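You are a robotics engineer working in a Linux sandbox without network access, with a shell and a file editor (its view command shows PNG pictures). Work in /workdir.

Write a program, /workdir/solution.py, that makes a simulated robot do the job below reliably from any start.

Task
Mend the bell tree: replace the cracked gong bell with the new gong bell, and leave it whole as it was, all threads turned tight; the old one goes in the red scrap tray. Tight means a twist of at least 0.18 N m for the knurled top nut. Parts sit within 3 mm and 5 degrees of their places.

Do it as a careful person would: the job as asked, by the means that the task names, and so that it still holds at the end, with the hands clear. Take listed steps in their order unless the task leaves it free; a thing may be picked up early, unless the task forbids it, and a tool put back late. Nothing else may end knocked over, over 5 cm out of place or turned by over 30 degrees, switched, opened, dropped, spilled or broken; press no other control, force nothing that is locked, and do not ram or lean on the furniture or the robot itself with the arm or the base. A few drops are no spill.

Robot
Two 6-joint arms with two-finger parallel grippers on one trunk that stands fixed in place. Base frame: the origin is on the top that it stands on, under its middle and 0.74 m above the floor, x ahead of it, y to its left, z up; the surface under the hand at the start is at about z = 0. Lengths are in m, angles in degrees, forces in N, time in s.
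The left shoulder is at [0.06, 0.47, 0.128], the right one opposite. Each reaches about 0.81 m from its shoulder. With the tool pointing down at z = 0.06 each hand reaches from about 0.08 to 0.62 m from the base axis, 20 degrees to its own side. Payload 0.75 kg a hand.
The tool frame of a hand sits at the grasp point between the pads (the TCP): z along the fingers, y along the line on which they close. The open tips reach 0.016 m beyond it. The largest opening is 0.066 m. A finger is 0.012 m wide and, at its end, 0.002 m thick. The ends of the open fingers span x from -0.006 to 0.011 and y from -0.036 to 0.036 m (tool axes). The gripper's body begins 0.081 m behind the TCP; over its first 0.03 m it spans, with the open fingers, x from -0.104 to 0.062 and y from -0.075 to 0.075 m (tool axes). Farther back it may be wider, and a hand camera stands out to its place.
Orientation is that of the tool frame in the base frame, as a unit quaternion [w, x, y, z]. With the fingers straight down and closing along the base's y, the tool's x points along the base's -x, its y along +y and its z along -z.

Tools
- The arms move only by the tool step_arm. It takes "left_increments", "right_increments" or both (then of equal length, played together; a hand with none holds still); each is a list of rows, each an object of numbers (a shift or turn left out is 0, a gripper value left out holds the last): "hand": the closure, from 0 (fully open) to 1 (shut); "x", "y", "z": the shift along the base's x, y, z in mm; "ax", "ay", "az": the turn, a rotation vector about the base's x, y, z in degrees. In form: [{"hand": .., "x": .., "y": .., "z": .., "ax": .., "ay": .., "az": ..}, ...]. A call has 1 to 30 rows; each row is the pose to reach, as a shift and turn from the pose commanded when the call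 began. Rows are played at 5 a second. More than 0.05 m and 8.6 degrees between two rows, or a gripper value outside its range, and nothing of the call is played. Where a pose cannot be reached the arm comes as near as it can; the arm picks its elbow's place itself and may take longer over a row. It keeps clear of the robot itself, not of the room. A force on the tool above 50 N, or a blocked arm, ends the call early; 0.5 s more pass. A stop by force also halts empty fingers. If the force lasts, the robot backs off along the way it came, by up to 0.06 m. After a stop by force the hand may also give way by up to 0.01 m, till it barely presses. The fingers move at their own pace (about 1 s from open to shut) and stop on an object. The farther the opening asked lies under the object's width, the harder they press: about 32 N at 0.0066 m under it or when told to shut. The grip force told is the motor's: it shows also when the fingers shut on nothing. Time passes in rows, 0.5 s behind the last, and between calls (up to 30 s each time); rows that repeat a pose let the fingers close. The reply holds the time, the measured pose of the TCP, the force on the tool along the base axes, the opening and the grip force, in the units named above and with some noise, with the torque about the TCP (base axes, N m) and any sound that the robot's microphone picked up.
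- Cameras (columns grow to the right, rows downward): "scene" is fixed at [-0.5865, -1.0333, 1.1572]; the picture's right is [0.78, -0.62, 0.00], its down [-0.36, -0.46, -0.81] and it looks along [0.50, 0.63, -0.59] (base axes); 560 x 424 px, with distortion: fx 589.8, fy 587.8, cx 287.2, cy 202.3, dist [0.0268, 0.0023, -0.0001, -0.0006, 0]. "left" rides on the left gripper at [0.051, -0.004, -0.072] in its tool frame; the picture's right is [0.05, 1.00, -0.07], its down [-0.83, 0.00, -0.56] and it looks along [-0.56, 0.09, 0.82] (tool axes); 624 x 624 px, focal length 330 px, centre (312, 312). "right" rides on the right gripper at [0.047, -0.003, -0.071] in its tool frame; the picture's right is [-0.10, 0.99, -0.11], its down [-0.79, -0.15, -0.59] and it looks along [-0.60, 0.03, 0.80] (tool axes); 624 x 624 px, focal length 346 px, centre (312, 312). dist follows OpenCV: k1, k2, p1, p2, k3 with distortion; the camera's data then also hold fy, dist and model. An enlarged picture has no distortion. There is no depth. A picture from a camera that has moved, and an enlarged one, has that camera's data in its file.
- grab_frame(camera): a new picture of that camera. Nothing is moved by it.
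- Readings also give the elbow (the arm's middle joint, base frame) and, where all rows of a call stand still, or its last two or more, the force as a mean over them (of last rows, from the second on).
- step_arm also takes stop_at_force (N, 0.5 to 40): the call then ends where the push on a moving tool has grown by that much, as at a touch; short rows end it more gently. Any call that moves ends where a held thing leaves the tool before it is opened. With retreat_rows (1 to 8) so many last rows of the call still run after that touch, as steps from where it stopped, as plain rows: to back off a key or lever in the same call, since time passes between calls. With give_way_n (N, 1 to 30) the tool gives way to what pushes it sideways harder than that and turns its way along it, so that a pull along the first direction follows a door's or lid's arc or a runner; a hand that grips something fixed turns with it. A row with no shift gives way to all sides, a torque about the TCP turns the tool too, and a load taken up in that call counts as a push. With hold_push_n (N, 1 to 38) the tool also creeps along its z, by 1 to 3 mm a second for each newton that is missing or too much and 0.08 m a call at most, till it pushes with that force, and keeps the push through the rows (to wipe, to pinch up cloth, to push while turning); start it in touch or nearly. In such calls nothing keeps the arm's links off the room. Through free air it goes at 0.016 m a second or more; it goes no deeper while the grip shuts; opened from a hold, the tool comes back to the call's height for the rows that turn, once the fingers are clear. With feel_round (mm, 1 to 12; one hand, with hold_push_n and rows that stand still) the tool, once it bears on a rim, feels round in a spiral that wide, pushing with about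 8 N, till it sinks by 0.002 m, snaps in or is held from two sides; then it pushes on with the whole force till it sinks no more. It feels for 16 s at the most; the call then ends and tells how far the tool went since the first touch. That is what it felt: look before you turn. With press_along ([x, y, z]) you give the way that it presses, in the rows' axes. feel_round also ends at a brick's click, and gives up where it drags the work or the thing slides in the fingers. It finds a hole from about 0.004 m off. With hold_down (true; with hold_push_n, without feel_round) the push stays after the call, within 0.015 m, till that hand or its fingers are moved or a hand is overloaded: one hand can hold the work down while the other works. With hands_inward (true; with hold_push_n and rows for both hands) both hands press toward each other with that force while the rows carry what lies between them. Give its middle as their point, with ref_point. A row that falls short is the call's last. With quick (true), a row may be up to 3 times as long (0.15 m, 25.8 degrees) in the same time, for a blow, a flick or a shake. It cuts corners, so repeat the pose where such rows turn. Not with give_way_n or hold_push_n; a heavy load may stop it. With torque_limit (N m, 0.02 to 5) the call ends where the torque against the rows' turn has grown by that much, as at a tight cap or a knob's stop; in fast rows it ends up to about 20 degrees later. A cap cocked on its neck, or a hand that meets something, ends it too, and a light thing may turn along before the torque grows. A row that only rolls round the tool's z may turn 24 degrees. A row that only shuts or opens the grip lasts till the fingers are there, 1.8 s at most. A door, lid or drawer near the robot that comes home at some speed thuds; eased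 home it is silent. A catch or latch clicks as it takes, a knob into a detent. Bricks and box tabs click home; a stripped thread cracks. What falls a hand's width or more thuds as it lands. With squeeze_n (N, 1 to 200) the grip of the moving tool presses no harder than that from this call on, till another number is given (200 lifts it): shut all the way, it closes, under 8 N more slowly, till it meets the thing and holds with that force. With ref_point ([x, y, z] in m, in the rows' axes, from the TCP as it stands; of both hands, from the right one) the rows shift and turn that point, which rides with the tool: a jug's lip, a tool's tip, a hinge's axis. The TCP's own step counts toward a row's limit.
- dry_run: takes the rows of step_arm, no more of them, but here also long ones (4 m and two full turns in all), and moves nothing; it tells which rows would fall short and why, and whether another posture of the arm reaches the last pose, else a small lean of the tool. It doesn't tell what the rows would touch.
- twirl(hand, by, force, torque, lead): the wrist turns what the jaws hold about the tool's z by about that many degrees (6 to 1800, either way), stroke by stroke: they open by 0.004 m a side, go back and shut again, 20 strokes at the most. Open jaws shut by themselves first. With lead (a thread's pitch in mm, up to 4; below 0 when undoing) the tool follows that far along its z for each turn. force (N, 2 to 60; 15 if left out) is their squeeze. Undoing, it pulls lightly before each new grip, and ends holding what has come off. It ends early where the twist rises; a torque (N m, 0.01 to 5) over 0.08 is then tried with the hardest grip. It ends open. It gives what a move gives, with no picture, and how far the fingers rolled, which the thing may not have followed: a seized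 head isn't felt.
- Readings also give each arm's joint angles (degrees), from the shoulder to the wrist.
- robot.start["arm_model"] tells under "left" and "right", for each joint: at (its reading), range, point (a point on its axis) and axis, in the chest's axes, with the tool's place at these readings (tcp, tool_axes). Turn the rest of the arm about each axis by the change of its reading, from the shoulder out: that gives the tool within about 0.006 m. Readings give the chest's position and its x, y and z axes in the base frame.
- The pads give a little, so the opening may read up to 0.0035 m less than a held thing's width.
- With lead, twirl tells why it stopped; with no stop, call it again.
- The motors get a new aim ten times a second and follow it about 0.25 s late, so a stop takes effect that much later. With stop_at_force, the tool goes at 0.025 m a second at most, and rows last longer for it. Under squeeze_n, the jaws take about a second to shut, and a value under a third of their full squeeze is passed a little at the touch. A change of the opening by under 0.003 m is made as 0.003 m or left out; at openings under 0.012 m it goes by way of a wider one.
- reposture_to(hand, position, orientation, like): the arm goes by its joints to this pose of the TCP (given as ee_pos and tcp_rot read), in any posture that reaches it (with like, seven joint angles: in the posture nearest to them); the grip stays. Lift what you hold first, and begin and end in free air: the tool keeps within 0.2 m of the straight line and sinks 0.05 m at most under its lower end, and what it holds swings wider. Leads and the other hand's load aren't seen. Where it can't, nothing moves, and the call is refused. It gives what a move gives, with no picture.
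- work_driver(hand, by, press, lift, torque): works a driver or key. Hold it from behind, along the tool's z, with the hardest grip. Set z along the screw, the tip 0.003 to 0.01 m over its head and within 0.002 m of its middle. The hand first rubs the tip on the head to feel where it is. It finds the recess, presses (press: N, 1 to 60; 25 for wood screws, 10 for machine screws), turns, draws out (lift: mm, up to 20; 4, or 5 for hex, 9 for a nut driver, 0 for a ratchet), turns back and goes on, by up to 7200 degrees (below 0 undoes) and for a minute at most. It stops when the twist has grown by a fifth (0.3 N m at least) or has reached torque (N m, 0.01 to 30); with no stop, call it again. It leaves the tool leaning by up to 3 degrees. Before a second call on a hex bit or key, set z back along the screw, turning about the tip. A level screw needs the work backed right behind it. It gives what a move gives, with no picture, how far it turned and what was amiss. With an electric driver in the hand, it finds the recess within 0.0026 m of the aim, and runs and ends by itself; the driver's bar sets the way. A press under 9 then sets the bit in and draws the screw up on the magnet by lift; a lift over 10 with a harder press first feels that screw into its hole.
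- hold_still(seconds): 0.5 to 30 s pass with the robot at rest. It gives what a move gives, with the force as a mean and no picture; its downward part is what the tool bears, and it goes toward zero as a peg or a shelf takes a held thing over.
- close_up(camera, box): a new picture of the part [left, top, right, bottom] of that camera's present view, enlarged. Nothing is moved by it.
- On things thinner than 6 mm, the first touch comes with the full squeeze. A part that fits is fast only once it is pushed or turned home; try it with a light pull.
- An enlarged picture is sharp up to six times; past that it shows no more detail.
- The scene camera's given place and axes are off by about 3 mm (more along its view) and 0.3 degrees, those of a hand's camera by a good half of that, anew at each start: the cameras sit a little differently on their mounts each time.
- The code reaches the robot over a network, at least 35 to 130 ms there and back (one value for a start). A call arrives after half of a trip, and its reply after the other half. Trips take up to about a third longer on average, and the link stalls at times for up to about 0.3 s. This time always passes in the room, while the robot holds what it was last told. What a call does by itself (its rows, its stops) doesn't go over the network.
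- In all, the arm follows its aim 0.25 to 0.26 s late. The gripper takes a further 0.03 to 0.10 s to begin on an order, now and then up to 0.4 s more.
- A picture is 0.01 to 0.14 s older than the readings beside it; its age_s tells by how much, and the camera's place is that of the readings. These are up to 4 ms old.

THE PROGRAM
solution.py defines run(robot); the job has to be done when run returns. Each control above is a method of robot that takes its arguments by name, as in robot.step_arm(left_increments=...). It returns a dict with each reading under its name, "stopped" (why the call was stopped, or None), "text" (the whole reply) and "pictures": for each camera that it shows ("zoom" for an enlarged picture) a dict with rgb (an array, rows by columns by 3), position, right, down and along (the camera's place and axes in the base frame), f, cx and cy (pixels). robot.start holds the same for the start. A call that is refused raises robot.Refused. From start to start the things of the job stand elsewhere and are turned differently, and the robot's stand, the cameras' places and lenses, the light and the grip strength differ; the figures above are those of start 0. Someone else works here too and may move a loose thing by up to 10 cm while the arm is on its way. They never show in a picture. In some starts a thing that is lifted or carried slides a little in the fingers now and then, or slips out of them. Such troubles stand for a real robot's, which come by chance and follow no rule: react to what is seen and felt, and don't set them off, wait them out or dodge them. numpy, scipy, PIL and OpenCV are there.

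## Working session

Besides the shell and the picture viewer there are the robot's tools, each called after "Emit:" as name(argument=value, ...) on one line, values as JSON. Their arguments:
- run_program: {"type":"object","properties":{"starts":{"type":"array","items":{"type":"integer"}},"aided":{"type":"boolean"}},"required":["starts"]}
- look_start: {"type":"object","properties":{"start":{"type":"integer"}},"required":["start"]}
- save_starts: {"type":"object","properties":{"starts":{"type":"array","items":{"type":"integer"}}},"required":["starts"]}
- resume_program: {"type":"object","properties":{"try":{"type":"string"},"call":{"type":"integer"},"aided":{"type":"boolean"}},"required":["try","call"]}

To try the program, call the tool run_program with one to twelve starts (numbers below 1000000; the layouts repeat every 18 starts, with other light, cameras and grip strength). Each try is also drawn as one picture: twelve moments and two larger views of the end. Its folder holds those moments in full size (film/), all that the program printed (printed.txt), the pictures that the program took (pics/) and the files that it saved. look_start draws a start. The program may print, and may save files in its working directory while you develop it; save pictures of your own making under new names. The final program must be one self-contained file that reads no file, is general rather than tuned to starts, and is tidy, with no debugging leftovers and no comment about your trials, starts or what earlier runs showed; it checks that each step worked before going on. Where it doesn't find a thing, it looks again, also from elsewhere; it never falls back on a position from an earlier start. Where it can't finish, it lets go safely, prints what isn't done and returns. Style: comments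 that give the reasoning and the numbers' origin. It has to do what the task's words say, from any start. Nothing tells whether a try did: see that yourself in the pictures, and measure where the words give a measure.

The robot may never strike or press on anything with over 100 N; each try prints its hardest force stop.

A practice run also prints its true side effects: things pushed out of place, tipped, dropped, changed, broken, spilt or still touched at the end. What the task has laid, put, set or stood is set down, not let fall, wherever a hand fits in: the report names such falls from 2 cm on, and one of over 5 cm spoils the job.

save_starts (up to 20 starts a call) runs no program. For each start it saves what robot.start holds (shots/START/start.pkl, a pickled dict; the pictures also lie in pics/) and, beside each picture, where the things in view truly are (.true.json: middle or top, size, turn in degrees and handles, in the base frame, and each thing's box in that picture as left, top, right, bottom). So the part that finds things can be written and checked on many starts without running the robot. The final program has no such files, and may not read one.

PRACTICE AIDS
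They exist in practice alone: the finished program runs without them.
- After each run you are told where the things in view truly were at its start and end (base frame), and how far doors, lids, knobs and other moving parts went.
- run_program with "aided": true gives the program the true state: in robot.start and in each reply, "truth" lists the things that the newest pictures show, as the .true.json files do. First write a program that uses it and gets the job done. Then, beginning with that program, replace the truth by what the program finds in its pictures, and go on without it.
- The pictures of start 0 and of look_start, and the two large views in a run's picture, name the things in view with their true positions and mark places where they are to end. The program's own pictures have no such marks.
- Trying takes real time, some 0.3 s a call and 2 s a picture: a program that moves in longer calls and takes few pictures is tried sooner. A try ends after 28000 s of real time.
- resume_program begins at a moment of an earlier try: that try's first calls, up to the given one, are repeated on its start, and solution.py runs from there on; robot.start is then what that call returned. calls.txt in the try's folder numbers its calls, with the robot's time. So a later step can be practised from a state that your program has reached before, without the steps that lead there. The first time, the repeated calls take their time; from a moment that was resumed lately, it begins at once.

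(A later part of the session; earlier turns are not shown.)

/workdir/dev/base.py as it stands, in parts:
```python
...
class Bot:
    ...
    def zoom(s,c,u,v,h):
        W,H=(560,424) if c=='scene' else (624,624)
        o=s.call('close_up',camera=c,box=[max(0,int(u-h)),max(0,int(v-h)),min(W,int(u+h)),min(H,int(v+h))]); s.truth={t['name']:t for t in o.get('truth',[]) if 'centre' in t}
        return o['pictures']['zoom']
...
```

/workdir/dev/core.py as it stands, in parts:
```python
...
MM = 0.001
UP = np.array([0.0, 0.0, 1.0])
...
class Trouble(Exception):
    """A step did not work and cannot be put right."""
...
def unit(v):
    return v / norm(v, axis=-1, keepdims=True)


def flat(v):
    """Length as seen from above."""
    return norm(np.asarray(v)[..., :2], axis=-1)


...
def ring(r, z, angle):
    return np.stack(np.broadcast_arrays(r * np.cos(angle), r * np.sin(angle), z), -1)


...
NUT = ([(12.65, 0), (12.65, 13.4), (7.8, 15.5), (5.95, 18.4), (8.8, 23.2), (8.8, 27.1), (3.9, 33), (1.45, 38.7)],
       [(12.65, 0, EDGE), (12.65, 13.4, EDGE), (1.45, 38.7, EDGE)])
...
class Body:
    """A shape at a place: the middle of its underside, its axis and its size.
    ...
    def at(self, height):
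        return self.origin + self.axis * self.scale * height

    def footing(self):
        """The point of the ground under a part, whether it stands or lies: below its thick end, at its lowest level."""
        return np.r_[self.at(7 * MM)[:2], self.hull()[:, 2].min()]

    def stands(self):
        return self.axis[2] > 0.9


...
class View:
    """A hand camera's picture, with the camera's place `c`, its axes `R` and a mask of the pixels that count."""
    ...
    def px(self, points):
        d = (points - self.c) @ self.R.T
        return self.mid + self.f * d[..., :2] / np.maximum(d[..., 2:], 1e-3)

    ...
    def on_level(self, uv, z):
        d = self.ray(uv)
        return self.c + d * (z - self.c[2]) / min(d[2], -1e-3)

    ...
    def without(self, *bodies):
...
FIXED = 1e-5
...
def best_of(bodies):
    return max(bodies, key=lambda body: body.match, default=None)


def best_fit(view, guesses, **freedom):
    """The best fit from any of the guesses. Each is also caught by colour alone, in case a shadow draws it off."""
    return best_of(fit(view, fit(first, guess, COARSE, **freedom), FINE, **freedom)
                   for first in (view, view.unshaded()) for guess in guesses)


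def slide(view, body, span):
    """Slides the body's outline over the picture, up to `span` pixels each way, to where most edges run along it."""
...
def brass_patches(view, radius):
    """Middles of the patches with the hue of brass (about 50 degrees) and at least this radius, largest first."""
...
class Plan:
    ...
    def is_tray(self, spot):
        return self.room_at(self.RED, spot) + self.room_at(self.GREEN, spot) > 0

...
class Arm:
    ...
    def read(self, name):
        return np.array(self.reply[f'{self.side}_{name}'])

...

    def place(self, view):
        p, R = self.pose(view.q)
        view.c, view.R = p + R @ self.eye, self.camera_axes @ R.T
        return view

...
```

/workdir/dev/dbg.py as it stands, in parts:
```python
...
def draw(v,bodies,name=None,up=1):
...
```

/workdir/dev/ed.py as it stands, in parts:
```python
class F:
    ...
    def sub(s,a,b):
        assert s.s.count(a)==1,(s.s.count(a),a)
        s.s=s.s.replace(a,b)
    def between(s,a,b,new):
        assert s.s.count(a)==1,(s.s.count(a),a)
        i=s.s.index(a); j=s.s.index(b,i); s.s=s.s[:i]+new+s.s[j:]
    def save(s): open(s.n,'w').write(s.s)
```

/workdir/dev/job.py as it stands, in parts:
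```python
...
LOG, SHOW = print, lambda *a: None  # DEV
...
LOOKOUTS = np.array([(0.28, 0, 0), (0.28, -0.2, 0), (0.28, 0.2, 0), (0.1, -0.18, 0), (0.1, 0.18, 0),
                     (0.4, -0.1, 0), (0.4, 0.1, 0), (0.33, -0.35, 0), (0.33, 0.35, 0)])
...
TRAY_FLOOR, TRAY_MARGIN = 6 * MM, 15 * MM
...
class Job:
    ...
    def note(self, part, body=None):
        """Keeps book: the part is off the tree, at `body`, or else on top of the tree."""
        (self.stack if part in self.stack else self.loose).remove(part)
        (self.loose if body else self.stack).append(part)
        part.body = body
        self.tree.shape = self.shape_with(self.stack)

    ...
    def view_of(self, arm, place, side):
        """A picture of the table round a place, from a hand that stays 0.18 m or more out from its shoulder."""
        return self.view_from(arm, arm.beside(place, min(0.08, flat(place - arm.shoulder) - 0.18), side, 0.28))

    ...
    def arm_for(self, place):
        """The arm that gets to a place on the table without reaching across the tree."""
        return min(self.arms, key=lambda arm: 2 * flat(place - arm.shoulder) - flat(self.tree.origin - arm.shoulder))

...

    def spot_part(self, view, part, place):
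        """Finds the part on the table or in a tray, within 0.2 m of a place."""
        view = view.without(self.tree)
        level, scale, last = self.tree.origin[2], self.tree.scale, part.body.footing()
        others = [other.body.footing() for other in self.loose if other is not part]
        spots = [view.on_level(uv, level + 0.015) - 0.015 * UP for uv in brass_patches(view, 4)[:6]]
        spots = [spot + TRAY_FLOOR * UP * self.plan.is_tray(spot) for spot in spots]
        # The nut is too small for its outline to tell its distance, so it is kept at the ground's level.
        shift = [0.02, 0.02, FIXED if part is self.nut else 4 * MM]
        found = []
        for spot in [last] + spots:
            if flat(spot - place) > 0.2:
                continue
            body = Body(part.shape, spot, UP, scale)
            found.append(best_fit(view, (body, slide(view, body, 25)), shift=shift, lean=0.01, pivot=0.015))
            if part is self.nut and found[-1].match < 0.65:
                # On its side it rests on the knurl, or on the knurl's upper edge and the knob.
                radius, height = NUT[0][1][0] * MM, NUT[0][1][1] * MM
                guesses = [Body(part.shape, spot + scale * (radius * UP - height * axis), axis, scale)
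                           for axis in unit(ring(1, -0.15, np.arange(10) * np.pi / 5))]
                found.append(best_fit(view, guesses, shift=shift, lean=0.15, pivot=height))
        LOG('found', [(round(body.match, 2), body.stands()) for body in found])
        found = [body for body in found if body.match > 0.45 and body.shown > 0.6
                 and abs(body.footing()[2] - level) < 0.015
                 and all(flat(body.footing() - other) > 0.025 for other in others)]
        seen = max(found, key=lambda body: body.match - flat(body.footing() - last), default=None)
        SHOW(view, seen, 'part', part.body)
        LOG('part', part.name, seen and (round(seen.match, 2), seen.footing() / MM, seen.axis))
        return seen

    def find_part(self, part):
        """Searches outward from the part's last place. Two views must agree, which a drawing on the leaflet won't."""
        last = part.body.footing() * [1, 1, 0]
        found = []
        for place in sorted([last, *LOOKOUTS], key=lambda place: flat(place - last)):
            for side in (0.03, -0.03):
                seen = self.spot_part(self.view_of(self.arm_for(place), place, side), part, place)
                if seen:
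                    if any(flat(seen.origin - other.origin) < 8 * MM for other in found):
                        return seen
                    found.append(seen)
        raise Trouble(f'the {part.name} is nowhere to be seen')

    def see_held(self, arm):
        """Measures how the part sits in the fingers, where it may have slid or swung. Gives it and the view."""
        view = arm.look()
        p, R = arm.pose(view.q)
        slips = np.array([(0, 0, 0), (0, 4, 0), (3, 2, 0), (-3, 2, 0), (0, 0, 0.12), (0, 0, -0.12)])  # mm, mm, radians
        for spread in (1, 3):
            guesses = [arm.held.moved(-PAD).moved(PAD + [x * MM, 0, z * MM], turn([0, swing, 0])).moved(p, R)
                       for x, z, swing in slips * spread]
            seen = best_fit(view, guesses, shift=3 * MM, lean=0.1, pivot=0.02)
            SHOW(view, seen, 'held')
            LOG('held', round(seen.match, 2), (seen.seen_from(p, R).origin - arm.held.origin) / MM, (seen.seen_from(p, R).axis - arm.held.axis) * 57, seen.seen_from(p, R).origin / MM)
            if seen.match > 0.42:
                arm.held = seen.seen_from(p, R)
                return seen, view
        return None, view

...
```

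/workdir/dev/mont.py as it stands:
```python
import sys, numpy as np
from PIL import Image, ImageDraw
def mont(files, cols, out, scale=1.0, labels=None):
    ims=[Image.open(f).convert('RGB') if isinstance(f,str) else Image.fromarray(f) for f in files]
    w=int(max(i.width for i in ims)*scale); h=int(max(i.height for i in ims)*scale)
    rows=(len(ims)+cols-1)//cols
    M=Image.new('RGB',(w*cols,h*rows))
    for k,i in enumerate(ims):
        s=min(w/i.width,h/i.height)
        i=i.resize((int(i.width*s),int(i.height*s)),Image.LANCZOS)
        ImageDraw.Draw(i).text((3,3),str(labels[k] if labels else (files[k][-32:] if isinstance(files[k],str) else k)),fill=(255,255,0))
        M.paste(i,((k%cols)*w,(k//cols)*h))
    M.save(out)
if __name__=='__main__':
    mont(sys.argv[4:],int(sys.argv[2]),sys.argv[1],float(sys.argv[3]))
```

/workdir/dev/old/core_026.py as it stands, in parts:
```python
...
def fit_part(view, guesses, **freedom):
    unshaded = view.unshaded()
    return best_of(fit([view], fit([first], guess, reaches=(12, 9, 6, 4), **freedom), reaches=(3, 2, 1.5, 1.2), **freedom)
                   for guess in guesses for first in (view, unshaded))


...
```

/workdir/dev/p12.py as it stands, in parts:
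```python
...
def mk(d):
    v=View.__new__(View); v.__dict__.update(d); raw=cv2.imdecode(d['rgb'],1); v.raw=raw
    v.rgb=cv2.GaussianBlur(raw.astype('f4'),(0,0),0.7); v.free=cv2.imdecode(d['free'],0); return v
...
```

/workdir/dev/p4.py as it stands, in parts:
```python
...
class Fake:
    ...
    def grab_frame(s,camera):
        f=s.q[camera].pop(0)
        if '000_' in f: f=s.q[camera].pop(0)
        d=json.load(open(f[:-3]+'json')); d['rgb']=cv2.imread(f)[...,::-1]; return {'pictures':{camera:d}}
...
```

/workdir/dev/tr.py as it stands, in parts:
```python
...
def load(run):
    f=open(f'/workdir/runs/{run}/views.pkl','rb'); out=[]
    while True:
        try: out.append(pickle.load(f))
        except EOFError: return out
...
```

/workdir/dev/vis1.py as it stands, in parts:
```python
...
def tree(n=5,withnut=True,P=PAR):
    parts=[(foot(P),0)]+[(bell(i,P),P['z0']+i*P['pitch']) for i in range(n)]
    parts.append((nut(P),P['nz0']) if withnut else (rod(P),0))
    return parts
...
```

```bash
cd /workdir && cat dev/ed.py dev/topple.py && cat > dev/p15.py <<'EOF'
"""offline spot_part on saved views"""
import sys,re,glob,pickle,numpy as np,cv2,time
sys.path.insert(0,'/workdir/dev'); import tr, core, dbg, job
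from core import *
from p12 import mk
def cases(run,only=None):
    t=open(f'/workdir/runs/{run}/log.txt').read()
    steps=[(int(c),int(i)) for i,c in re.findall(r'=== step (\d+) after call (\d+)',t)]
    for n,tag,d,b,ex,T in tr.load(run):
        if tag!='part': continue
        i=max([i for c,i in steps if c<n],default=steps[0][1])
        j=pickle.load(open(f'/workdir/runs/{run}/s{i}.pkl','rb'))
        same=[p for p in j.loose+j.stack if abs(p.radius-ex.shape.r.max())<1e-6]
        part=min(same,key=lambda p: flat(p.body.origin-ex.origin) if p.body else 0.15)
        if only and only not in part.name: continue
        j.note(part,ex)
        yield n,j,part,mk(d),b,T
if __name__=='__main__':
    only=sys.argv[1]
    for run in [r.split('/')[-1] for g in sys.argv[2:] for r in sorted(glob.glob('/workdir/runs/'+g))]:
        for n,j,part,v,b,T in cases(run,only):
            out=[]; job.LOG=lambda *a: out.append(a)
            place=part.body.footing() if v.c[2]<0.3 else v.on_level((312,200),0)
            t=time.time(); s=j.spot_part(v,part,place)
            f=lambda s: s and (round(s.match,2),np.round(s.footing()/MM).astype(int).tolist(),'S' if s.stands() else int(np.degrees(np.arctan2(s.axis[1],s.axis[0]))))
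            print(run[-3:],n,part.name[:9],'z%.2f c%.2f'%(v.c[2],v.clarity),'old',f(b),'new',f(s),' '.join('%d%s'%(100*m,'SL'[not st]) for m,st in out[0][1]),'%.1fs'%(time.time()-t))
EOF
python3 dev/p15.py nut 052_start139 | cut -c1-190; cd runs/052_start139; python3 ../../dev/mont.py /tmp/m.png 3 0.7 v0175_44_part.jpg v0183_48_part.jpg v0185_49_part.jpg
```

```text
class F:
    def __init__(s,n): s.n='/workdir/dev/'+n; s.s=open(s.n).read()
    def sub(s,a,b):
        assert s.s.count(a)==1,(s.s.count(a),a)
        s.s=s.s.replace(a,b)
    def between(s,a,b,new):
        assert s.s.count(a)==1,(s.s.count(a),a)
        i=s.s.index(a); j=s.s.index(b,i); s.s=s.s[:i]+new+s.s[j:]
    def save(s): open(s.n,'w').write(s.s)
import numpy as np
from core import *
def make(spot, yaw):
    def fn(j,R):
        nut=j.nut; arm=j.arm_for(j.tree.origin)
        keep=j.approach
        j.approach=lambda a,p: a.facing(p.body.origin,-36)
        j.pick_up(arm,nut); del j.approach
        s=np.r_[spot,j.tree.origin[2]]
        Rr=turn(UP*np.radians(yaw))@arm.facing(s,22)
        p=s-arm.held.moved(0,Rr).footing()
        j.travel(arm,p+0.04*UP,Rr)
        arm.move(p+0.003*UP,Rr,step=0.008)
        arm.let_go(); arm.rise_to(p[2]+0.08)
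        arm.look()
        nut.body=Body(nut.shape,s,UP,j.tree.scale)
        t=[t for n,t in R.truth.items() if 'nut' in n][0]
        R.log('TOPPLED at call',R.n,t); print('toppled at call',R.n,t['centre'],t.get('tilt'),t.get('yaw'))
    return fn
139 175 top nut z0.35 c0.50 old None new None 27S 31L 24S 28L 28S 34L 1.1s
139 177 top nut z0.35 c0.50 old None new None 12S 36L 37S 39L 38S 45L 26S 32L 1.4s
139 179 top nut z0.35 c0.50 old None new None 50S 34L 39S 34L 28S 37L 1.1s
139 181 top nut z0.35 c0.50 old (0.61, [233, -381, -2], -177) new (0.61, [233, -381, -2], -177) 39S 38L 33S 36L 42S 61L 1.1s
139 183 top nut z0.35 c0.50 old None new None 33S 56L 27S 28L 0.7s
139 185 top nut z0.35 c0.50 old None new (0.56, [231, -382, 4], 176) 8S 62L 30S 31L 34S 56L 30S 27L 1.4s
139 188 top nut z0.35 c0.52 old None new None 17S 27L 28S 31L 0.8s
139 190 top nut z0.35 c0.52 old None new None 17S 9L 0.3s
139 193 top nut z0.35 c0.50 old (0.57, [477, -20, -2], 39) new (0.57, [477, -20, -2], 39) 31S 27L 32S 52L 20S 27L 40S 46L 56S 56L 1.8s
139 195 top nut z0.35 c0.50 old (0.59, [481, -13, -2], 27) new (0.59, [481, -13, -2], 27) 15S 40L 34S 47L 54S 43L 53S 59L 1.4s
139 197 top nut z0.35 c0.50 old (0.58, [232, -385, 4], -177) new (0.58, [232, -385, 4], -177) 41S 60L 31S 36L 48S 57L 1.1s
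139 200 top nut z0.23 c0.50 old (0.45, [232, -385, 4], -169) new (0.45, [232, -385, 4], -169) 41S 45L 28S 22L 25S 33L 15S 24L 17S 31L 2.0s
139 202 top nut z0.17 c0.50 old None new None 35S 41L 20S 20L 23S 34L 17S 22L 1.8s
139 209 top nut z0.35 c0.50 old (0.63, [232, -385, 4], -179) new (0.63, [232, -385, 4], -179) 55S 55L 26S 35L 53S 63L 1.2s
139 211 top nut z0.35 c0.50 old (0.62, [232, -385, 4], -178) new (0.62, [232, -385, 4], -178) 37S 56L 35S 33L 38S 62L 1.1s
139 214 top nut z0.23 c0.50 old (0.68, [232, -380, -2], -177) new (0.68, [232, -380, -2], -177) 44S 67L 28S 23L 43S 68L 17S 25L 19S 31L 13S 25L 15S 25L 2.9s
139 216 top nut z0.17 c0.50 old None new None 35S 39L 20S 19L 22S 30L 19S 22L 1.8s
139 223 top nut z0.35 c0.50 old (0.63, [232, -385, 4], -179) new (0.63, [232, -385, 4], -179) 50S 56L 33S 34L 52S 63L 1.2s
139 225 top nut z0.35 c0.50 old (0.64, [232, -384, -2], -178) new (0.64, [232, -384, -2], -178) 40S 64L 26S 28L 44S 64L 1.2s
139 228 top nut z0.23 c0.50 old None new None 39S 43L 27S 23L 22S 34L 17S 25L 23S 31L 2.0s
139 235 top nut z0.35 c0.50 old (0.63, [232, -385, 4], -179) new (0.63, [232, -385, 4], -179) 48S 56L 36S 34L 40S 63L 1.1s
139 237 top nut z0.35 c0.50 old (0.64, [232, -385, -2], -179) new (0.64, [232, -385, -2], -179) 41S 64L 21S 32L 37S 64L 1.2s
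139 240 top nut z0.23 c0.50 old (0.46, [234, -385, -2], 173) new (0.46, [234, -385, -2], 173) 41S 46L 25S 24L 24S 32L 18S 24L 21S 31L 2.0s
139 242 top nut z0.17 c0.50 old None new None 40S 39L 19S 23L 22S 31L 12S 26L 1.7s
139 249 top nut z0.35 c0.50 old (0.63, [232, -385, 4], -178) new (0.63, [232, -385, 4], -178) 45S 56L 26S 38L 39S 63L 1.1s
139 251 top nut z0.35 c0.50 old (0.62, [231, -386, 4], -179) new (0.62, [231, -386, 4], -179) 40S 61L 31S 30L 38S 62L 1.1s
139 254 top nut z0.23 c0.50 old None new None 41S 42L 27S 22L 22S 34L 14S 25L 18S 32L 1.9s
139 261 top nut z0.35 c0.50 old (0.57, [232, -386, -2], 178) new (0.58, [232, -386, -2], 178) 53S 56L 27S 33L 50S 57L 1.1s
139 263 top nut z0.35 c0.50 old (0.62, [232, -386, 4], -179) new (0.62, [232, -386, 4], -179) 40S 62L 35S 30L 39S 62L 1.1s
139 266 top nut z0.23 c0.50 old None new None 43S 43L 28S 23L 24S 34L 13S 25L 1.5s
139 273 top nut z0.35 c0.50 old (0.61, [232, -385, 4], -179) new (0.61, [232, -385, 4], -179) 52S 56L 35S 36L 50S 61L 1.2s
139 275 top nut z0.35 c0.50 old (0.64, [232, -386, 4], -178) new (0.64, [232, -386, 4], -178) 36S 61L 30S 28L 38S 64L 1.2s
139 278 top nut z0.23 c0.50 old (0.68, [233, -380, 4], -177) new (0.68, [233, -380, 4], -177) 43S 46L 28S 23L 14S 22L 41S 68L 21S 31L 22S 32L 2.4s
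139 280 top nut z0.17 c0.50 old (0.65, [234, -380, 5], -177) new (0.65, [234, -380, 5], -177) 38S 65L 21S 20L 21S 35L 15S 20L 1.7s
```

View /tmp/m.png

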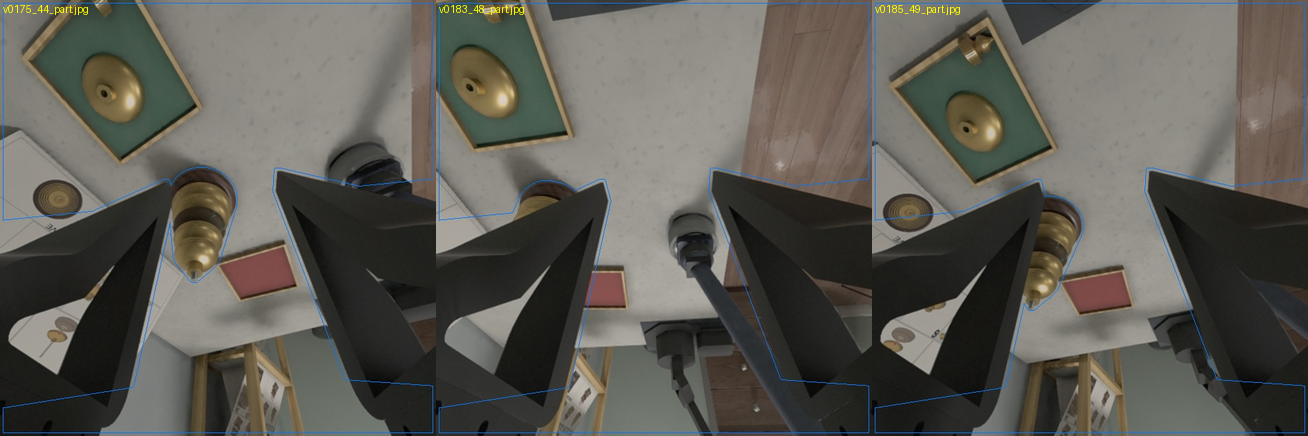

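```bash
cd /workdir && cat > dev/zoomt.py <<'EOF'
import numpy as np, pickle, cv2
from core import *
def make(places):
    def fn(j,R):
        out=[]
        for place in places:
            place=np.r_[place,0]; arm=j.arms[1]; j.busy=arm
            v=j.view_of(arm,place,0.03); pic=R.grab_frame(camera='right')['pictures']['right']
            for uv in brass_patches(v.without(j.tree),4)[:7]:
                c=np.clip(np.round(uv),104,520).astype(int).tolist()
                z=R.close_up(camera='right',box=[c[0]-104,c[1]-104,c[0]+104,c[1]+104])['pictures']['zoom']
                out.append((v,uv,pic,z))
        print({k:(x if k!='rgb' else np.shape(x)) for k,x in z.items()}); print({k:(x if k!='rgb' else np.shape(x)) for k,x in pic.items()},c)
        pickle.dump(out,open('zoom.pkl','wb')); j.steps=[]
    return fn
EOF
cat > solution.py <<'EOF'
import sys; sys.path.insert(0,'/workdir/dev'); import drv, zoomt
def run(robot): drv.go(robot,resume=('052_start139',0),then=zoomt.make([(0.4,-0.1),(0.25,-0.35)]))
EOF
```

```text
(no output)
```

Emit:
resume_program(try="052_start139", call=197)

```text
start 139: the program ran to its end; ended at 468 s after 24 calls; force stops 0; side effects: none; picture: runs/053_start139/film.png
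truly, at the start (base frame, m): bell tree foot middle [0.272, -0.091, 0.096], turned -91.0 degrees; largest gong bell middle [0.272, -0.091, 0.055], turned -91.0 degrees; large gong bell middle [0.272, -0.091, 0.083], turned -91.0 degrees; new gong bell middle [0.283, -0.307, 0.023], turned -91.0 degrees; small gong bell middle [0.272, -0.091, 0.138], turned -91.0 degrees; smallest gong bell middle [0.272, -0.091, 0.166], turned -91.0 degrees; knurled top nut middle [0.272, -0.091, 0.203], turned -91.0 degrees; cracked gong bell middle [0.272, -0.091, 0.11], turned -91.0 degrees; red scrap tray top [0.261, 0.167, 0.005], turned -96.0 degrees; spares tray middle [0.271, -0.306, 0.007], turned -91.0 degrees; leaflet middle [0.539, -0.129, 0.132], turned -87.0 degrees; red scrap tray middle [0.261, 0.167, 0.007], turned -96.0 degrees
truly, at the end (base frame, m): bell tree foot middle [0.27, -0.091, 0.096], turned -89.0 degrees; largest gong bell middle [0.27, -0.091, 0.055], turned -89.0 degrees; large gong bell middle [0.27, -0.091, 0.083], turned -89.0 degrees; new gong bell middle [0.283, -0.308, 0.023], turned -90.0 degrees; small gong bell middle [0.27, -0.091, 0.138], turned -89.0 degrees; smallest gong bell middle [0.27, -0.091, 0.166], turned -89.0 degrees; knurled top nut middle [0.215, -0.379, 0.016], turned -85.0 degrees; cracked gong bell middle [0.27, -0.091, 0.111], turned -89.0 degrees; red scrap tray top [0.261, 0.167, 0.005], turned -96.0 degrees; spares tray middle [0.271, -0.31, 0.007], turned -88.0 degrees; yellow t-shirt middle [0.462, -0.604, 0.036], its own corners (two of the hem, then the upper outer ends) [[0.458, -0.525, 0.005], [0.466, -0.598, 0.005], [0.363, -0.653, 0.005], [0.54, -0.551, 0.005]], the middle of its top edge [0.438, -0.688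, 0.009], 20% lying open; clothes basket middle [0.453, -0.601, 0.042], turned 179.0 degrees; red scrap tray middle [0.261, 0.167, 0.007], turned -96.0 degrees
{'position': array([ 0.15, -0.38,  0.36]), 'right': array([-0.53,  0.84,  0.04]), 'down': array([0.71, 0.42, 0.56]), 'along': array([ 0.46,  0.33, -0.83]), 'f': 888.8, 'cx': 99.0, 'cy': -186.0, 'age_s': 0.046, 'rgb': (624, 624, 3)}
{'position': array([ 0.15, -0.38,  0.36]), 'right': array([-0.53,  0.84,  0.04]), 'down': array([0.71, 0.42, 0.56]), 'along': array([ 0.46,  0.33, -0.83]), 'f': 296.3, 'cx': 312.0, 'cy': 312.0, 'age_s': 0.038, 'rgb': (624, 624, 3)} [383, 478]
The new bell is on the tree, the top nut is tight and the cracked bell lies in the red tray.
```

```bash
cd /workdir && cat > dev/p16.py <<'EOF'
import sys,pickle,copy,numpy as np,cv2
sys.path.insert(0,'/workdir/dev'); import core,dbg,job,mont
from core import *
j=pickle.load(open('/workdir/runs/052_start139/s0.pkl','rb')); part=j.nut
level,scale=j.tree.origin[2],j.tree.scale; ims=[]
for v,uv,pic,z in pickle.load(open('/workdir/runs/053_start139/zoom.pkl','rb')):
    spot=v.on_level(uv,level+0.015)-0.015*UP
    if flat(spot)>0.7: continue
    spot=spot+0.006*UP*j.plan.is_tray(spot)
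    Z=View(z); Z.c,Z.R=v.c,v.R
    shift=[0.02,0.02,FIXED]; body=Body(part.shape,spot,UP,scale)
    a=best_fit(v,(body,slide(v,body,25)),shift=shift,lean=0.01,pivot=0.015)
    radius, height = NUT[0][1][0] * MM, NUT[0][1][1] * MM
    guesses = [Body(part.shape, spot + scale * (radius * UP - height * axis), axis, scale) for axis in unit(ring(1, -0.15, np.arange(10) * np.pi / 5))]
    b=best_fit(v,guesses,shift=shift,lean=0.15,pivot=height)
    a2=best_fit(Z,[a],shift=shift,lean=0.01,pivot=0.015); b2=best_fit(Z,[b],shift=shift,lean=0.15,pivot=height)
    print(np.round(spot/MM),'%.2f %.2f | %.2f %.2f'%(a.match,a2.match,b.match,b2.match))
    c=np.clip(Z.px(spot+0.015*UP),100,524).astype(int); im=dbg.draw(Z,best_of([a2,b2]))
    ims.append(np.ascontiguousarray(im[c[1]-100:c[1]+100,c[0]-100:c[0]+100]))
mont.mont(ims,5,'/tmp/m.png',1.4)
EOF
python3 dev/p16.py
```

```text
[ 494. -242.   -2.] 0.32 0.31 | 0.51 0.37
[ 298. -228.   -2.] 0.19 0.06 | 0.30 0.28
[ 311. -282.   -2.] 0.38 0.32 | 0.37 0.26
[481. -19.  -2.] 0.57 0.34 | 0.53 0.40
[608. 109.  -2.] 0.43 0.27 | 0.58 0.51
[ 285. -313.   -2.] 0.34 0.16 | 0.33 0.20
[ 224. -386.   -2.] 0.54 0.25 | 0.62 0.44
[ 507. -223.   -2.] 0.42 0.28 | 0.60 0.42
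[486.  -8.  -2.] 0.56 0.36 | 0.59 0.41
[664. 197.  -2.] 0.40 0.37 | 0.65 0.51
```

View /tmp/m.png

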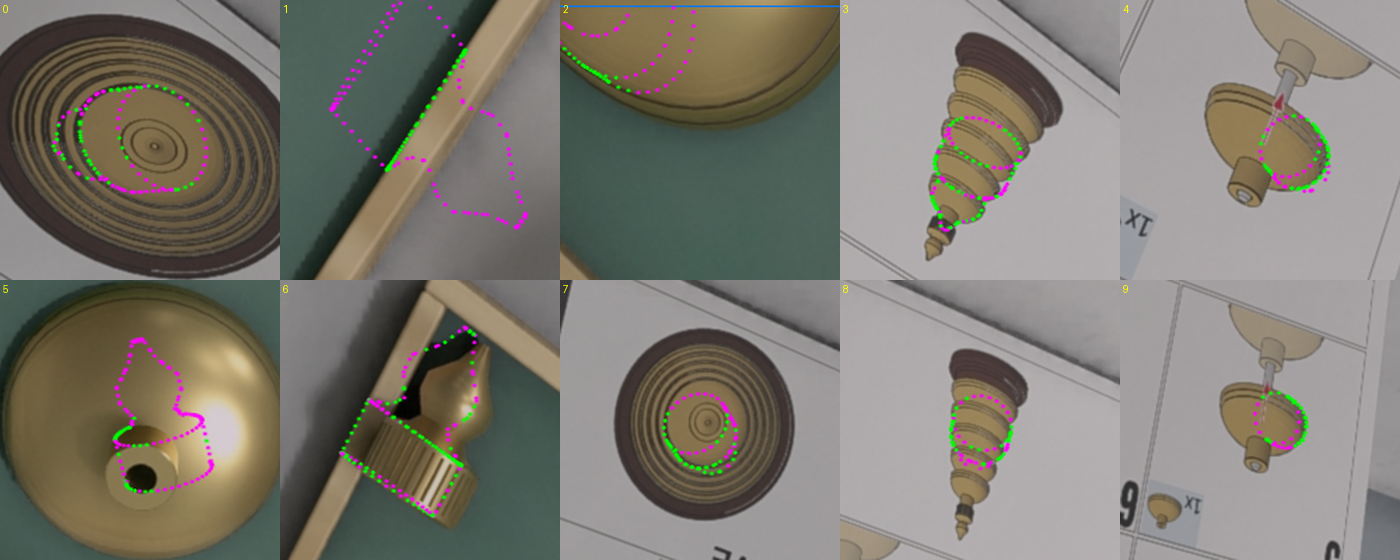

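```bash
cd /workdir && python3 - <<'EOF'
import json,glob
out=[]
for s in range(18):
    for f in glob.glob(f'shots/{s}/**/*scene*.true.json',recursive=True):
        T=json.load(open(f)); T=T if isinstance(T,list) else T.get('things',T)
        out.append((s,[[round(x,2) for x in t.get('centre',t.get('middle',[]))] for t in T if 'leaflet' in t['name']]))
print(out)
EOF
cd dev && python3 - <<'EOF'
from ed import F
f=F('job.py')
f.between("    def spot_part(self","    def see_held",'''    def fit_part(self, view, part, spot, guesses=()):
        """The best fit of the part round a spot on the ground."""
        scale = self.tree.scale
        # The nut is too small for its outline to tell its distance, so it is kept at the ground's level.
        shift = [0.02, 0.02, FIXED if part is self.nut else 4 * MM]
        upright = Body(part.shape, spot, UP, scale)
        seen = best_fit(view, (upright, slide(view, upright, 25)), shift=shift, lean=0.01, pivot=0.015)
        if part is not self.nut or seen.match > 0.65:
            return seen
        # On its side it rests on the knurl, or on the knurl's upper edge and the knob.
        radius, height = np.multiply(NUT[0][1], MM)
        lying = [Body(part.shape, spot + scale * (radius * UP - height * axis), axis, scale)
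                 for axis in unit(ring(1, -0.2, np.arange(12) * np.pi / 6))]
        lying = best_fit(view, [slide(view, body, 25) for body in lying], shift=shift, lean=0.15, pivot=height)
        LOG('nut', round(seen.match, 2), round(lying.match, 2))
        return best_of((seen, lying))

    def sightings(self, view, part, place, within=0.2):
        """All that looks like the part, on the table or in a tray round a place. The likeliest comes first."""
        view = view.without(self.tree)
        level, last = self.tree.origin[2], part.body.footing()
        others = [other.body.footing() for other in self.loose if other is not part]
        spots = [view.on_level(uv, level + 0.015) - 0.015 * UP for uv in brass_patches(view, 4)[:8]]
        spots = [spot + TRAY_FLOOR * UP * self.plan.is_tray(spot) for spot in spots]
        found = [self.fit_part(view, part, spot) for spot in [last] + spots if flat(spot - place) < within]
        LOG('found', [(round(body.match, 2), body.stands()) for body in found])
        # In flat light only the rim of a part shows, which is 0.4 of its outline. A tray's wall gives 0.3.
        found = [body for body in found if body.match > 0.34 and body.shown > 0.6
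                 and abs(body.footing()[2] - level) < 0.015
                 and all(flat(body.footing() - other) > 0.025 for other in others)]
        found.sort(key=lambda body: flat(body.footing() - last) - body.match)
        SHOW(view, found[0] if found else None, 'part', part.body)
        LOG('part', part.name, [(round(seen.match, 2), seen.footing() / MM, seen.axis) for seen in found[:1]])
        return found

    def spot_part(self, view, part, place):
        return next(iter(self.sightings(view, part, place)), None)

''')
f.save()
f=F('p15.py'); f.sub("for m,st in out[0][1])","for m,st in [o for o in out if o[0]=='found'][0][1])"); f.save()
EOF
cd .. ; python3 dev/p15.py nut 052_start139 | cut -c1-170
```

```text
[(0, [[0.58, -0.01, 0.13]]), (1, [[0.58, -0.15, 0.13]]), (2, [[0.57, -0.09, 0.12]]), (3, []), (4, [[0.56, -0.12, 0.13]]), (5, [[0.54, -0.04, 0.12]]), (6, [[0.55, -0.17, 0.13]]), (7, [[0.53, -0.12, 0.12]]), (8, [[0.54, -0.01, 0.13]]), (9, [[0.55, -0.08, 0.13]]), (10, [[0.57, 0.0, 0.13]]), (11, [[0.54, -0.07, 0.13]]), (12, [[0.58, 0.1, 0.12]]), (13, [[0.54, -0.13, 0.13]]), (14, [[0.5, -0.01, 0.13]]), (15, [[0.6, -0.17, 0.13]]), (16, [[0.58, -0.18, 0.13]]), (17, [[0.48, -0.06, 0.12]])]
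139 175 top nut z0.35 c0.50 old None new None 47L 39L 34L 5.2s
139 177 top nut z0.35 c0.50 old None new (0.54, [232, -382, -5], 179) 55L 42L 54L 31L 6.8s
139 179 top nut z0.35 c0.50 old None new (0.59, [234, -383, -8], -177) 59L 40L 59L 5.0s
139 181 top nut z0.35 c0.50 old (0.61, [233, -381, -2], -177) new (0.59, [233, -381, -3], -177) 57L 35L 59L 36L 6.6s
139 183 top nut z0.35 c0.50 old None new (0.44, [201, -366, 1], 178) 56L 44L 33S 4.7s
139 185 top nut z0.35 c0.50 old None new (0.55, [232, -382, 4], 176) 79L 40L 55L 34L 6.0s
139 188 top nut z0.35 c0.52 old None new None 32L 33L 2.8s
139 190 top nut z0.35 c0.52 old None new None 32L 33L 2.8s
139 193 top nut z0.35 c0.50 old (0.57, [477, -20, -2], 39) new (0.63, [490, -16, 8], 29) 31S 59L 32L 42L 63L 7.7s
139 195 top nut z0.35 c0.50 old (0.59, [481, -13, -2], 27) new (0.63, [479, -16, 4], 29) 28L 50L 54S 63L 32S 7.3s
139 197 top nut z0.35 c0.50 old (0.58, [232, -385, 4], -177) new (0.59, [232, -385, 4], -177) 69L 46L 59L 4.1s
139 200 top nut z0.23 c0.50 old (0.45, [232, -385, 4], -169) new (0.65, [234, -380, 6], -177) 65L 28S 42L 25L 35L 7.1s
139 202 top nut z0.17 c0.50 old None new (0.65, [234, -380, 6], -177) 65L 25L 45L 26L 6.3s
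139 209 top nut z0.35 c0.50 old (0.63, [232, -385, 4], -179) new (0.63, [232, -385, 5], -179) 55S 38L 63L 4.5s
139 211 top nut z0.35 c0.50 old (0.62, [232, -385, 4], -178) new (0.62, [232, -385, 4], -179) 56L 45L 62L 4.3s
139 214 top nut z0.23 c0.50 old (0.68, [232, -380, -2], -177) new (0.69, [232, -381, -1], -177) 66L 28S 69L 28L 31L 28L 25L 10.4s
139 216 top nut z0.17 c0.50 old None new (0.72, [232, -380, 1], -177) 72L 21L 42L 30L 5.8s
139 223 top nut z0.35 c0.50 old (0.63, [232, -385, 4], -179) new (0.63, [232, -385, 5], -179) 56L 39L 63L 4.6s
139 225 top nut z0.35 c0.50 old (0.64, [232, -384, -2], -178) new (0.64, [232, -384, -3], -178) 64L 41L 64L 4.6s
139 228 top nut z0.23 c0.50 old None new (0.7, [232, -380, 0], -177) 70L 31L 38L 27L 36L 7.5s
139 235 top nut z0.35 c0.50 old (0.63, [232, -385, 4], -179) new (0.64, [232, -385, 5], -179) 56L 37L 64L 4.6s
139 237 top nut z0.35 c0.50 old (0.64, [232, -385, -2], -179) new (0.65, [231, -386, 4], -179) 64L 40L 65L 4.8s
139 240 top nut z0.23 c0.50 old (0.46, [234, -385, -2], 173) new (0.71, [232, -380, 0], -177) 71L 28L 39L 31L 36L 6.9s
139 242 top nut z0.17 c0.50 old None new (0.71, [232, -380, 2], -177) 71L 22L 47L 31L 5.4s
139 249 top nut z0.35 c0.50 old (0.63, [232, -385, 4], -178) new (0.62, [232, -385, 5], -178) 57L 37L 62L 3.7s
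139 251 top nut z0.35 c0.50 old (0.62, [231, -386, 4], -179) new (0.62, [231, -386, 4], -179) 62L 41L 62L 3.7s
139 254 top nut z0.23 c0.50 old None new (0.65, [234, -380, 6], -177) 65L 27S 41L 24L 37L 7.4s
139 261 top nut z0.35 c0.50 old (0.57, [232, -386, -2], 178) new (0.58, [230, -389, -2], 164) 56L 40L 57L 4.2s
139 263 top nut z0.35 c0.50 old (0.62, [232, -386, 4], -179) new (0.63, [232, -386, 4], -179) 61L 40L 63L 4.2s
139 266 top nut z0.23 c0.50 old None new (0.62, [234, -381, 6], -177) 62L 28S 41L 26L 6.1s
139 273 top nut z0.35 c0.50 old (0.61, [232, -385, 4], -179) new (0.61, [232, -385, 5], -178) 52L 36L 61L 4.2s
139 275 top nut z0.35 c0.50 old (0.64, [232, -386, 4], -178) new (0.64, [232, -386, 4], -178) 61L 42L 64L 4.2s
139 278 top nut z0.23 c0.50 old (0.68, [233, -380, 4], -177) new (0.68, [234, -380, 5], -177) 66L 28S 31L 68L 32L 37L 8.9s
139 280 top nut z0.17 c0.50 old (0.65, [234, -380, 5], -177) new (0.63, [235, -380, 7], -177) 63L 25L 41L 21L 6.1s
```

```bash
cd /workdir/dev && python3 - <<'EOF'
from ed import F
f=F('job.py')
f.sub("def fit_part(self, view, part, spot, guesses=()):","def fit_part(self, view, part, spot):")
f.sub("seen.match > 0.65:\n            return seen","seen.match > 0.6:\n            return seen")
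f.sub("""        return best_of((seen, lying))
""","""        lying.match -= 0.1  # being free to turn, it finds that many more stray edges
        return best_of((seen, lying))
""")
f.sub("""        others = [other.body.footing() for other in self.loose if other is not part]
""","")
f.sub("""        found = [self.fit_part(view, part, spot) for spot in [last] + spots if flat(spot - place) < within]
""","""        found = [self.fit_part(view, part, spot) for spot in [last] + spots if possible(spot)]
""")
f.sub("""        view = view.without(self.tree)
        level, last""","""        def possible(spot):
            return flat(spot - place) < within and abs(spot[2] - level) < 0.015 and all(
                flat(spot - other.body.footing()) > other.radius for other in self.loose if other is not part)

        view = view.without(self.tree)
        level, last""")
f.between("        found = [body for body in found if body.match > 0.34","        found.sort(","""        found = [body for body in found if body.match > 0.34 and body.shown > 0.6 and possible(body.footing())]
""")
f.sub("""    def see_held(self, arm):""",'''    def find_part(self, part):
        """Searches outward from the part's last place.

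        The leaflet's drawings look like parts, but stand above the table: two views from 0.1 m apart disagree on them.
        """
        last = part.body.footing() * [1, 1, 0]
        earlier = []
        for place in sorted([last, *LOOKOUTS], key=lambda place: flat(place - last)):
            arm = self.arm_for(place)
            for side in (0.06, -0.06):
                view = self.view_of(arm, place, side)
                for seen in self.sightings(view, part, place):
                    if part is self.nut:  # from here it is only 25 pixels wide
                        seen = self.spot_part(arm.enlarge(view, seen.at(7 * MM)), part, seen.footing(), 0.025)
                    if seen:
                        if any(flat(view.c - eye) > 0.1 and flat(seen.footing() - spot) < 6 * MM
                               for eye, spot in earlier):
                            return seen
                        earlier.append((view.c, seen.footing()))
        raise Trouble(f'the {part.name} is nowhere to be seen')

    def see_held(self, arm):''')
f.sub("""    def spot_part(self, view, part, place):
        return next(iter(self.sightings(view, part, place)), None)""","""    def spot_part(self, view, part, place, within=0.2):
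        return next(iter(self.sightings(view, part, place, within)), None)""")
f.save()
f=F('core.py')
f.sub("""    def place(self, view):""",'''    def enlarge(self, view, point):
        """The third of the present view that lies round a point, taken anew at full size."""
        side = len(view.free) // 3
        left, top = np.clip(view.px(point) - side / 2, 0, 2 * side).astype(int).tolist()
        reply = self.robot.close_up(camera=self.side, box=[left, top, left + side, top + side])
        detail = View(reply['pictures']['zoom'])
        detail.c, detail.R = view.c, view.R
        detail.free &= view.free[top:top + side, left:left + side].repeat(3, 0).repeat(3, 1)
        return detail

    def place(self, view):''')
f.save()
f=F('p15.py'); f.sub("'%.1fs'%(time.time()-t))","[o[1:] for o in out if o[0]=='nut'][:2],'%.1fs'%(time.time()-t))"); f.sub("v.clarity)","v.clarity or 0)"); f.save()
EOF
cd .. ; sed -n '/def fit_part/,/def see_held/p' dev/job.py; (python3 dev/p15.py nut '052_start13[0-7]' 052_start140 > /tmp/a.txt &  python3 dev/p15.py nut 052_start138 '041_start11[245]' | awk 'NR<10 || !/^138/' > /tmp/b.txt; wait); cat /tmp/b.txt /tmp/a.txt | sed 's/top nut //' | cut -c1-170
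```

```text
    def fit_part(self, view, part, spot):
        """The best fit of the part round a spot on the ground."""
        scale = self.tree.scale
        # The nut is too small for its outline to tell its distance, so it is kept at the ground's level.
        shift = [0.02, 0.02, FIXED if part is self.nut else 4 * MM]
        upright = Body(part.shape, spot, UP, scale)
        seen = best_fit(view, (upright, slide(view, upright, 25)), shift=shift, lean=0.01, pivot=0.015)
        if part is not self.nut or seen.match > 0.6:
            return seen
        # On its side it rests on the knurl, or on the knurl's upper edge and the knob.
        radius, height = np.multiply(NUT[0][1], MM)
        lying = [Body(part.shape, spot + scale * (radius * UP - height * axis), axis, scale)
                 for axis in unit(ring(1, -0.2, np.arange(12) * np.pi / 6))]
        lying = best_fit(view, [slide(view, body, 25) for body in lying], shift=shift, lean=0.15, pivot=height)
        LOG('nut', round(seen.match, 2), round(lying.match, 2))
        lying.match -= 0.1  # being free to turn, it finds that many more stray edges
        return best_of((seen, lying))

    def sightings(self, view, part, place, within=0.2):
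        """All that looks like the part, on the table or in a tray round a place. The likeliest comes first."""
        def possible(spot):
            return flat(spot - place) < within and abs(spot[2] - level) < 0.015 and all(
                flat(spot - other.body.footing()) > other.radius for other in self.loose if other is not part)

        view = view.without(self.tree)
        level, last = self.tree.origin[2], part.body.footing()
        spots = [view.on_level(uv, level + 0.015) - 0.015 * UP for uv in brass_patches(view, 4)[:8]]
        spots = [spot + TRAY_FLOOR * UP * self.plan.is_tray(spot) for spot in spots]
        found = [self.fit_part(view, part, spot) for spot in [last] + spots if possible(spot)]
        LOG('found', [(round(body.match, 2), body.stands()) for body in found])
        # In flat light only the rim of a part shows, which is 0.4 of its outline. A tray's wall gives 0.3.
        found = [body for body in found if body.match > 0.34 and body.shown > 0.6 and possible(body.footing())]
        found.sort(key=lambda body: flat(body.footing() - last) - body.match)
        SHOW(view, found[0] if found else None, 'part', part.body)
        LOG('part', part.name, [(round(seen.match, 2), seen.footing() / MM, seen.axis) for seen in found[:1]])
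        return found

    def spot_part(self, view, part, place, within=0.2):
        return next(iter(self.sightings(view, part, place, within)), None)

    def find_part(self, part):
        """Searches outward from the part's last place.

        The leaflet's drawings look like parts, but stand above the table: two views from 0.1 m apart disagree on them.
        """
        last = part.body.footing() * [1, 1, 0]
        earlier = []
        for place in sorted([last, *LOOKOUTS], key=lambda place: flat(place - last)):
            arm = self.arm_for(place)
            for side in (0.06, -0.06):
                view = self.view_of(arm, place, side)
                for seen in self.sightings(view, part, place):
                    if part is self.nut:  # from here it is only 25 pixels wide
                        seen = self.spot_part(arm.enlarge(view, seen.at(7 * MM)), part, seen.footing(), 0.025)
                    if seen:
                        if any(flat(view.c - eye) > 0.1 and flat(seen.footing() - spot) < 6 * MM
                               for eye, spot in earlier):
                            return seen
                        earlier.append((view.c, seen.footing()))
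        raise Trouble(f'the {part.name} is nowhere to be seen')

    def see_held(self, arm):
138 154 z0.14 c0.39 old None new (0.42, [0, -275, -12], 'S') 42S 11L 37S 33L [(0.42, 0.25), (0.11, 0.21)] 6.5s
138 160 z0.36 c0.39 old (0.52, [-2, -275, -15], 'S') new (0.52, [-2, -275, -15], 'S') 52S 52S [(0.52, 0.34), (0.52, 0.33)] 3.0s
138 162 z0.35 c0.39 old (0.48, [-1, -274, -12], 'S') new (0.48, [-1, -274, -12], 'S') 48S 47S 37L 38S [(0.48, 0.38), (0.47, 0.37)] 6.4s
138 314 z0.22 c0.39 old None new (0.41, [0, -276, -12], 'S') 41S 38S 12S 18S [(0.41, 0.37), (0.38, 0.34)] 5.6s
138 320 z0.35 c0.39 old (0.53, [-1, -275, -11], 'S') new (0.54, [-2, -275, -13], 'S') 53S 54S [(0.53, 0.32), (0.54, 0.32)] 2.9s
138 322 z0.35 c0.39 old (0.5, [-1, -274, -10], 'S') new (0.5, [-1, -274, -10], 'S') 50S 50S 37L 36S [(0.5, 0.34), (0.5, 0.34)] 5.8s
138 324 z0.22 c0.39 old None new (0.42, [0, -275, -10], 'S') 42S 42S 17L 22L [(0.42, 0.36), (0.42, 0.36)] 6.5s
138 330 z0.35 c0.39 old (0.53, [-2, -275, -13], 'S') new (0.53, [-2, -275, -13], 'S') 48S 53S [(0.48, 0.38), (0.53, 0.38)] 3.2s
138 332 z0.35 c0.39 old (0.49, [-1, -274, -11], 'S') new (0.49, [-1, -274, -11], 'S') 49S 48S 38L 39S 28L [(0.49, 0.38), (0.48, 0.38)] 7.8s
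112 185 z0.14 c0.43 old (0.58, [2, -277, -2], 'S') new (0.58, [2, -277, -2], 'S') 56S 57S 38L [(0.57, 0.25), (0.58, 0.27)] 4.4s
112 357 z0.23 c0.43 old (0.61, [2, -276, -2], 'S') new (0.61, [2, -276, -2], 'S') 60S 36L 61S [(0.18, 0.46)] 1.6s
112 359 z0.17 c0.43 old (0.55, [2, -277, -2], 'S') new (0.55, [2, -277, -2], 'S') 55S 55S 30S [(0.55, 0.28), (0.55, 0.27)] 4.1s
114 170 z0.14 c0.43 old (0.58, [2, -276, -5], 'S') new (0.58, [2, -276, -5], 'S') 57S 55S [(0.58, 0.38), (0.55, 0.25)] 3.3s
114 340 z0.22 c0.43 old (0.54, [3, -276, -5], 'S') new (0.54, [3, -276, -5], 'S') 54S 53S [(0.54, 0.34), (0.53, 0.34)] 3.1s
114 342 z0.16 c0.43 old (0.55, [3, -276, -5], 'S') new (0.55, [3, -276, -5], 'S') 55S 50S [(0.55, 0.29), (0.5, 0.3)] 3.0s
115 164 z0.14 c0.40 old (0.57, [2, -276, -12], 'S') new (0.57, [2, -276, -12], 'S') 56S 51S 18L 27L 9S 34L [(0.57, 0.26), (0.51, 0.27)] 8.3s
115 311 z0.22 c0.40 old (0.53, [2, -276, -12], 'S') new (0.53, [2, -276, -12], 'S') 53S 32L 52S 20L 21L 20L 10S [(0.53, 0.33), (0.2, 0.42)] 9.9s
115 313 z0.16 c0.40 old (0.54, [2, -276, -12], 'S') new (0.54, [2, -276, -12], 'S') 54S 48S 10S 34L 11S [(0.54, 0.3), (0.48, 0.32)] 7.5s
130 172 z0.15 c0.44 old (0.56, [2, -275, -2], 'S') new (0.56, [2, -275, -2], 'S') 56S 55S [(0.56, 0.23), (0.55, 0.24)] 3.5s
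130 320 z0.23 c0.44 old (0.59, [2, -274, -1], 'S') new (0.59, [2, -274, -1], 'S') 59S 59S [(0.59, 0.27), (0.59, 0.27)] 2.9s
130 322 z0.17 c0.44 old (0.53, [2, -274, -2], 'S') new (0.53, [2, -274, -2], 'S') 53S 53S [(0.53, 0.24), (0.53, 0.23)] 2.9s
131 174 z0.14 c0.47 old (0.65, [2, -276, -9], 'S') new (0.65, [2, -276, -9], 'S') 65S 65S 21L 19S [(0.21, 0.31), (0.19, 0.24)] 3.5s
131 330 z0.22 c0.47 old (0.57, [2, -275, -9], 'S') new (0.57, [2, -275, -9], 'S') 56S 18S 56S 19S 19S 8S [(0.57, 0.34), (0.18, 0.24)] 8.4s
131 332 z0.17 c0.47 old (0.61, [2, -276, -9], 'S') new (0.61, [2, -276, -9], 'S') 61S 17L 60S 15S 16S [(0.11, 0.27), (0.15, 0.19)] 4.6s
132 157 z0.14 c0.52 old (0.6, [1, -277, -3], 'S') new (0.6, [1, -277, -3], 'S') 59S 60S [(0.59, 0.25), (0.6, 0.25)] 3.4s
132 321 z0.23 c0.52 old (0.6, [2, -277, -3], 'S') new (0.6, [2, -277, -3], 'S') 60S 60S [] 0.3s
132 323 z0.17 c0.52 old (0.62, [2, -277, -3], 'S') new (0.62, [2, -277, -3], 'S') 62S 62S [] 0.3s
133 166 z0.14 c0.41 old (0.6, [2, -275, -12], 'S') new (0.6, [2, -275, -12], 'S') 60S 56S [(0.57, 0.24)] 1.9s
133 326 z0.22 c0.41 old (0.56, [1, -275, -12], 'S') new (0.56, [1, -275, -12], 'S') 56S 54S 24L [(0.56, 0.33), (0.54, 0.33)] 4.7s
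133 328 z0.16 c0.41 old (0.56, [1, -275, -12], 'S') new (0.56, [1, -275, -12], 'S') 56S 53S 12S 16L [(0.56, 0.28), (0.53, 0.25)] 5.9s
134 162 z0.15 c0.45 old (0.59, [1, -273, -3], 'S') new (0.59, [1, -273, -3], 'S') 57S 17S 59S 41L [(0.58, 0.26), (0.17, 0.24)] 6.0s
134 326 z0.23 c0.45 old (0.57, [1, -272, -3], 'S') new (0.57, [1, -272, -3], 'S') 56S 26L 56S 30S [(0.57, 0.36), (0.2, 0.36)] 5.7s
134 328 z0.17 c0.45 old (0.6, [1, -273, -4], 'S') new (0.6, [1, -273, -4], 'S') 60S 15L 57S [(0.6, 0.29), (0.14, 0.25)] 4.3s
135 165 z0.15 c0.50 old (0.62, [3, -276, -3], 'S') new (0.62, [3, -276, -3], 'S') 61S 62S [] 0.3s
135 345 z0.24 c0.50 old (0.59, [3, -276, -3], 'S') new (0.59, [3, -276, -3], 'S') 59S 59S [(0.59, 0.31), (0.59, 0.3)] 2.9s
135 347 z0.18 c0.50 old (0.59, [3, -276, -3], 'S') new (0.59, [3, -276, -3], 'S') 59S 59S [(0.59, 0.27), (0.59, 0.28)] 2.9s
136 156 z0.15 c0.57 old (0.55, [1, -276, -7], 'S') new (0.55, [1, -276, -7], 'S') 55S 23L 49S 37L [(0.55, 0.27), (0.1, 0.33)] 5.6s
136 315 z0.23 c0.57 old (0.55, [1, -275, -7], 'S') new (0.55, [1, -275, -7], 'S') 55S 9S 25S 54S 32L [(0.55, 0.37), (0.09, 0.19)] 6.9s
136 317 z0.17 c0.57 old (0.58, [1, -276, -8], 'S') new (0.58, [1, -276, -8], 'S') 57S 15S 15S 54S 14S [(0.58, 0.3), (0.15, 0.23)] 6.8s
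137 195 z0.14 c0.56 old (0.62, [4, -275, -5], 'S') new (0.62, [4, -275, -5], 'S') 54S 62S [(0.54, 0.25)] 1.5s
137 406 z0.23 c0.56 old (0.62, [4, -275, -5], 'S') new (0.62, [4, -275, -5], 'S') 62S 62S [] 0.3s
137 408 z0.17 c0.56 old (0.64, [4, -275, -5], 'S') new (0.64, [4, -275, -5], 'S') 64S 63S [] 0.3s
140 168 z0.15 c0.54 old (0.61, [1, -270, -3], 'S') new (0.61, [1, -270, -3], 'S') 61S 57S 32L 11L 28L 17L 20L 17L [(0.58, 0.27), (0.22, 0.42)] 10.1s
140 335 z0.23 c0.54 old (0.57, [1, -270, -3], 'S') new (0.57, [1, -270, -3], 'S') 56S 54S 21L 26L [(0.57, 0.33), (0.54, 0.32)] 5.6s
140 337 z0.17 c0.54 old (0.61, [1, -270, -3], 'S') new (0.61, [1, -270, -3], 'S') 61S 56S 28L 54L 20L [(0.56, 0.29), (0.19, 0.39)] 5.7s
```

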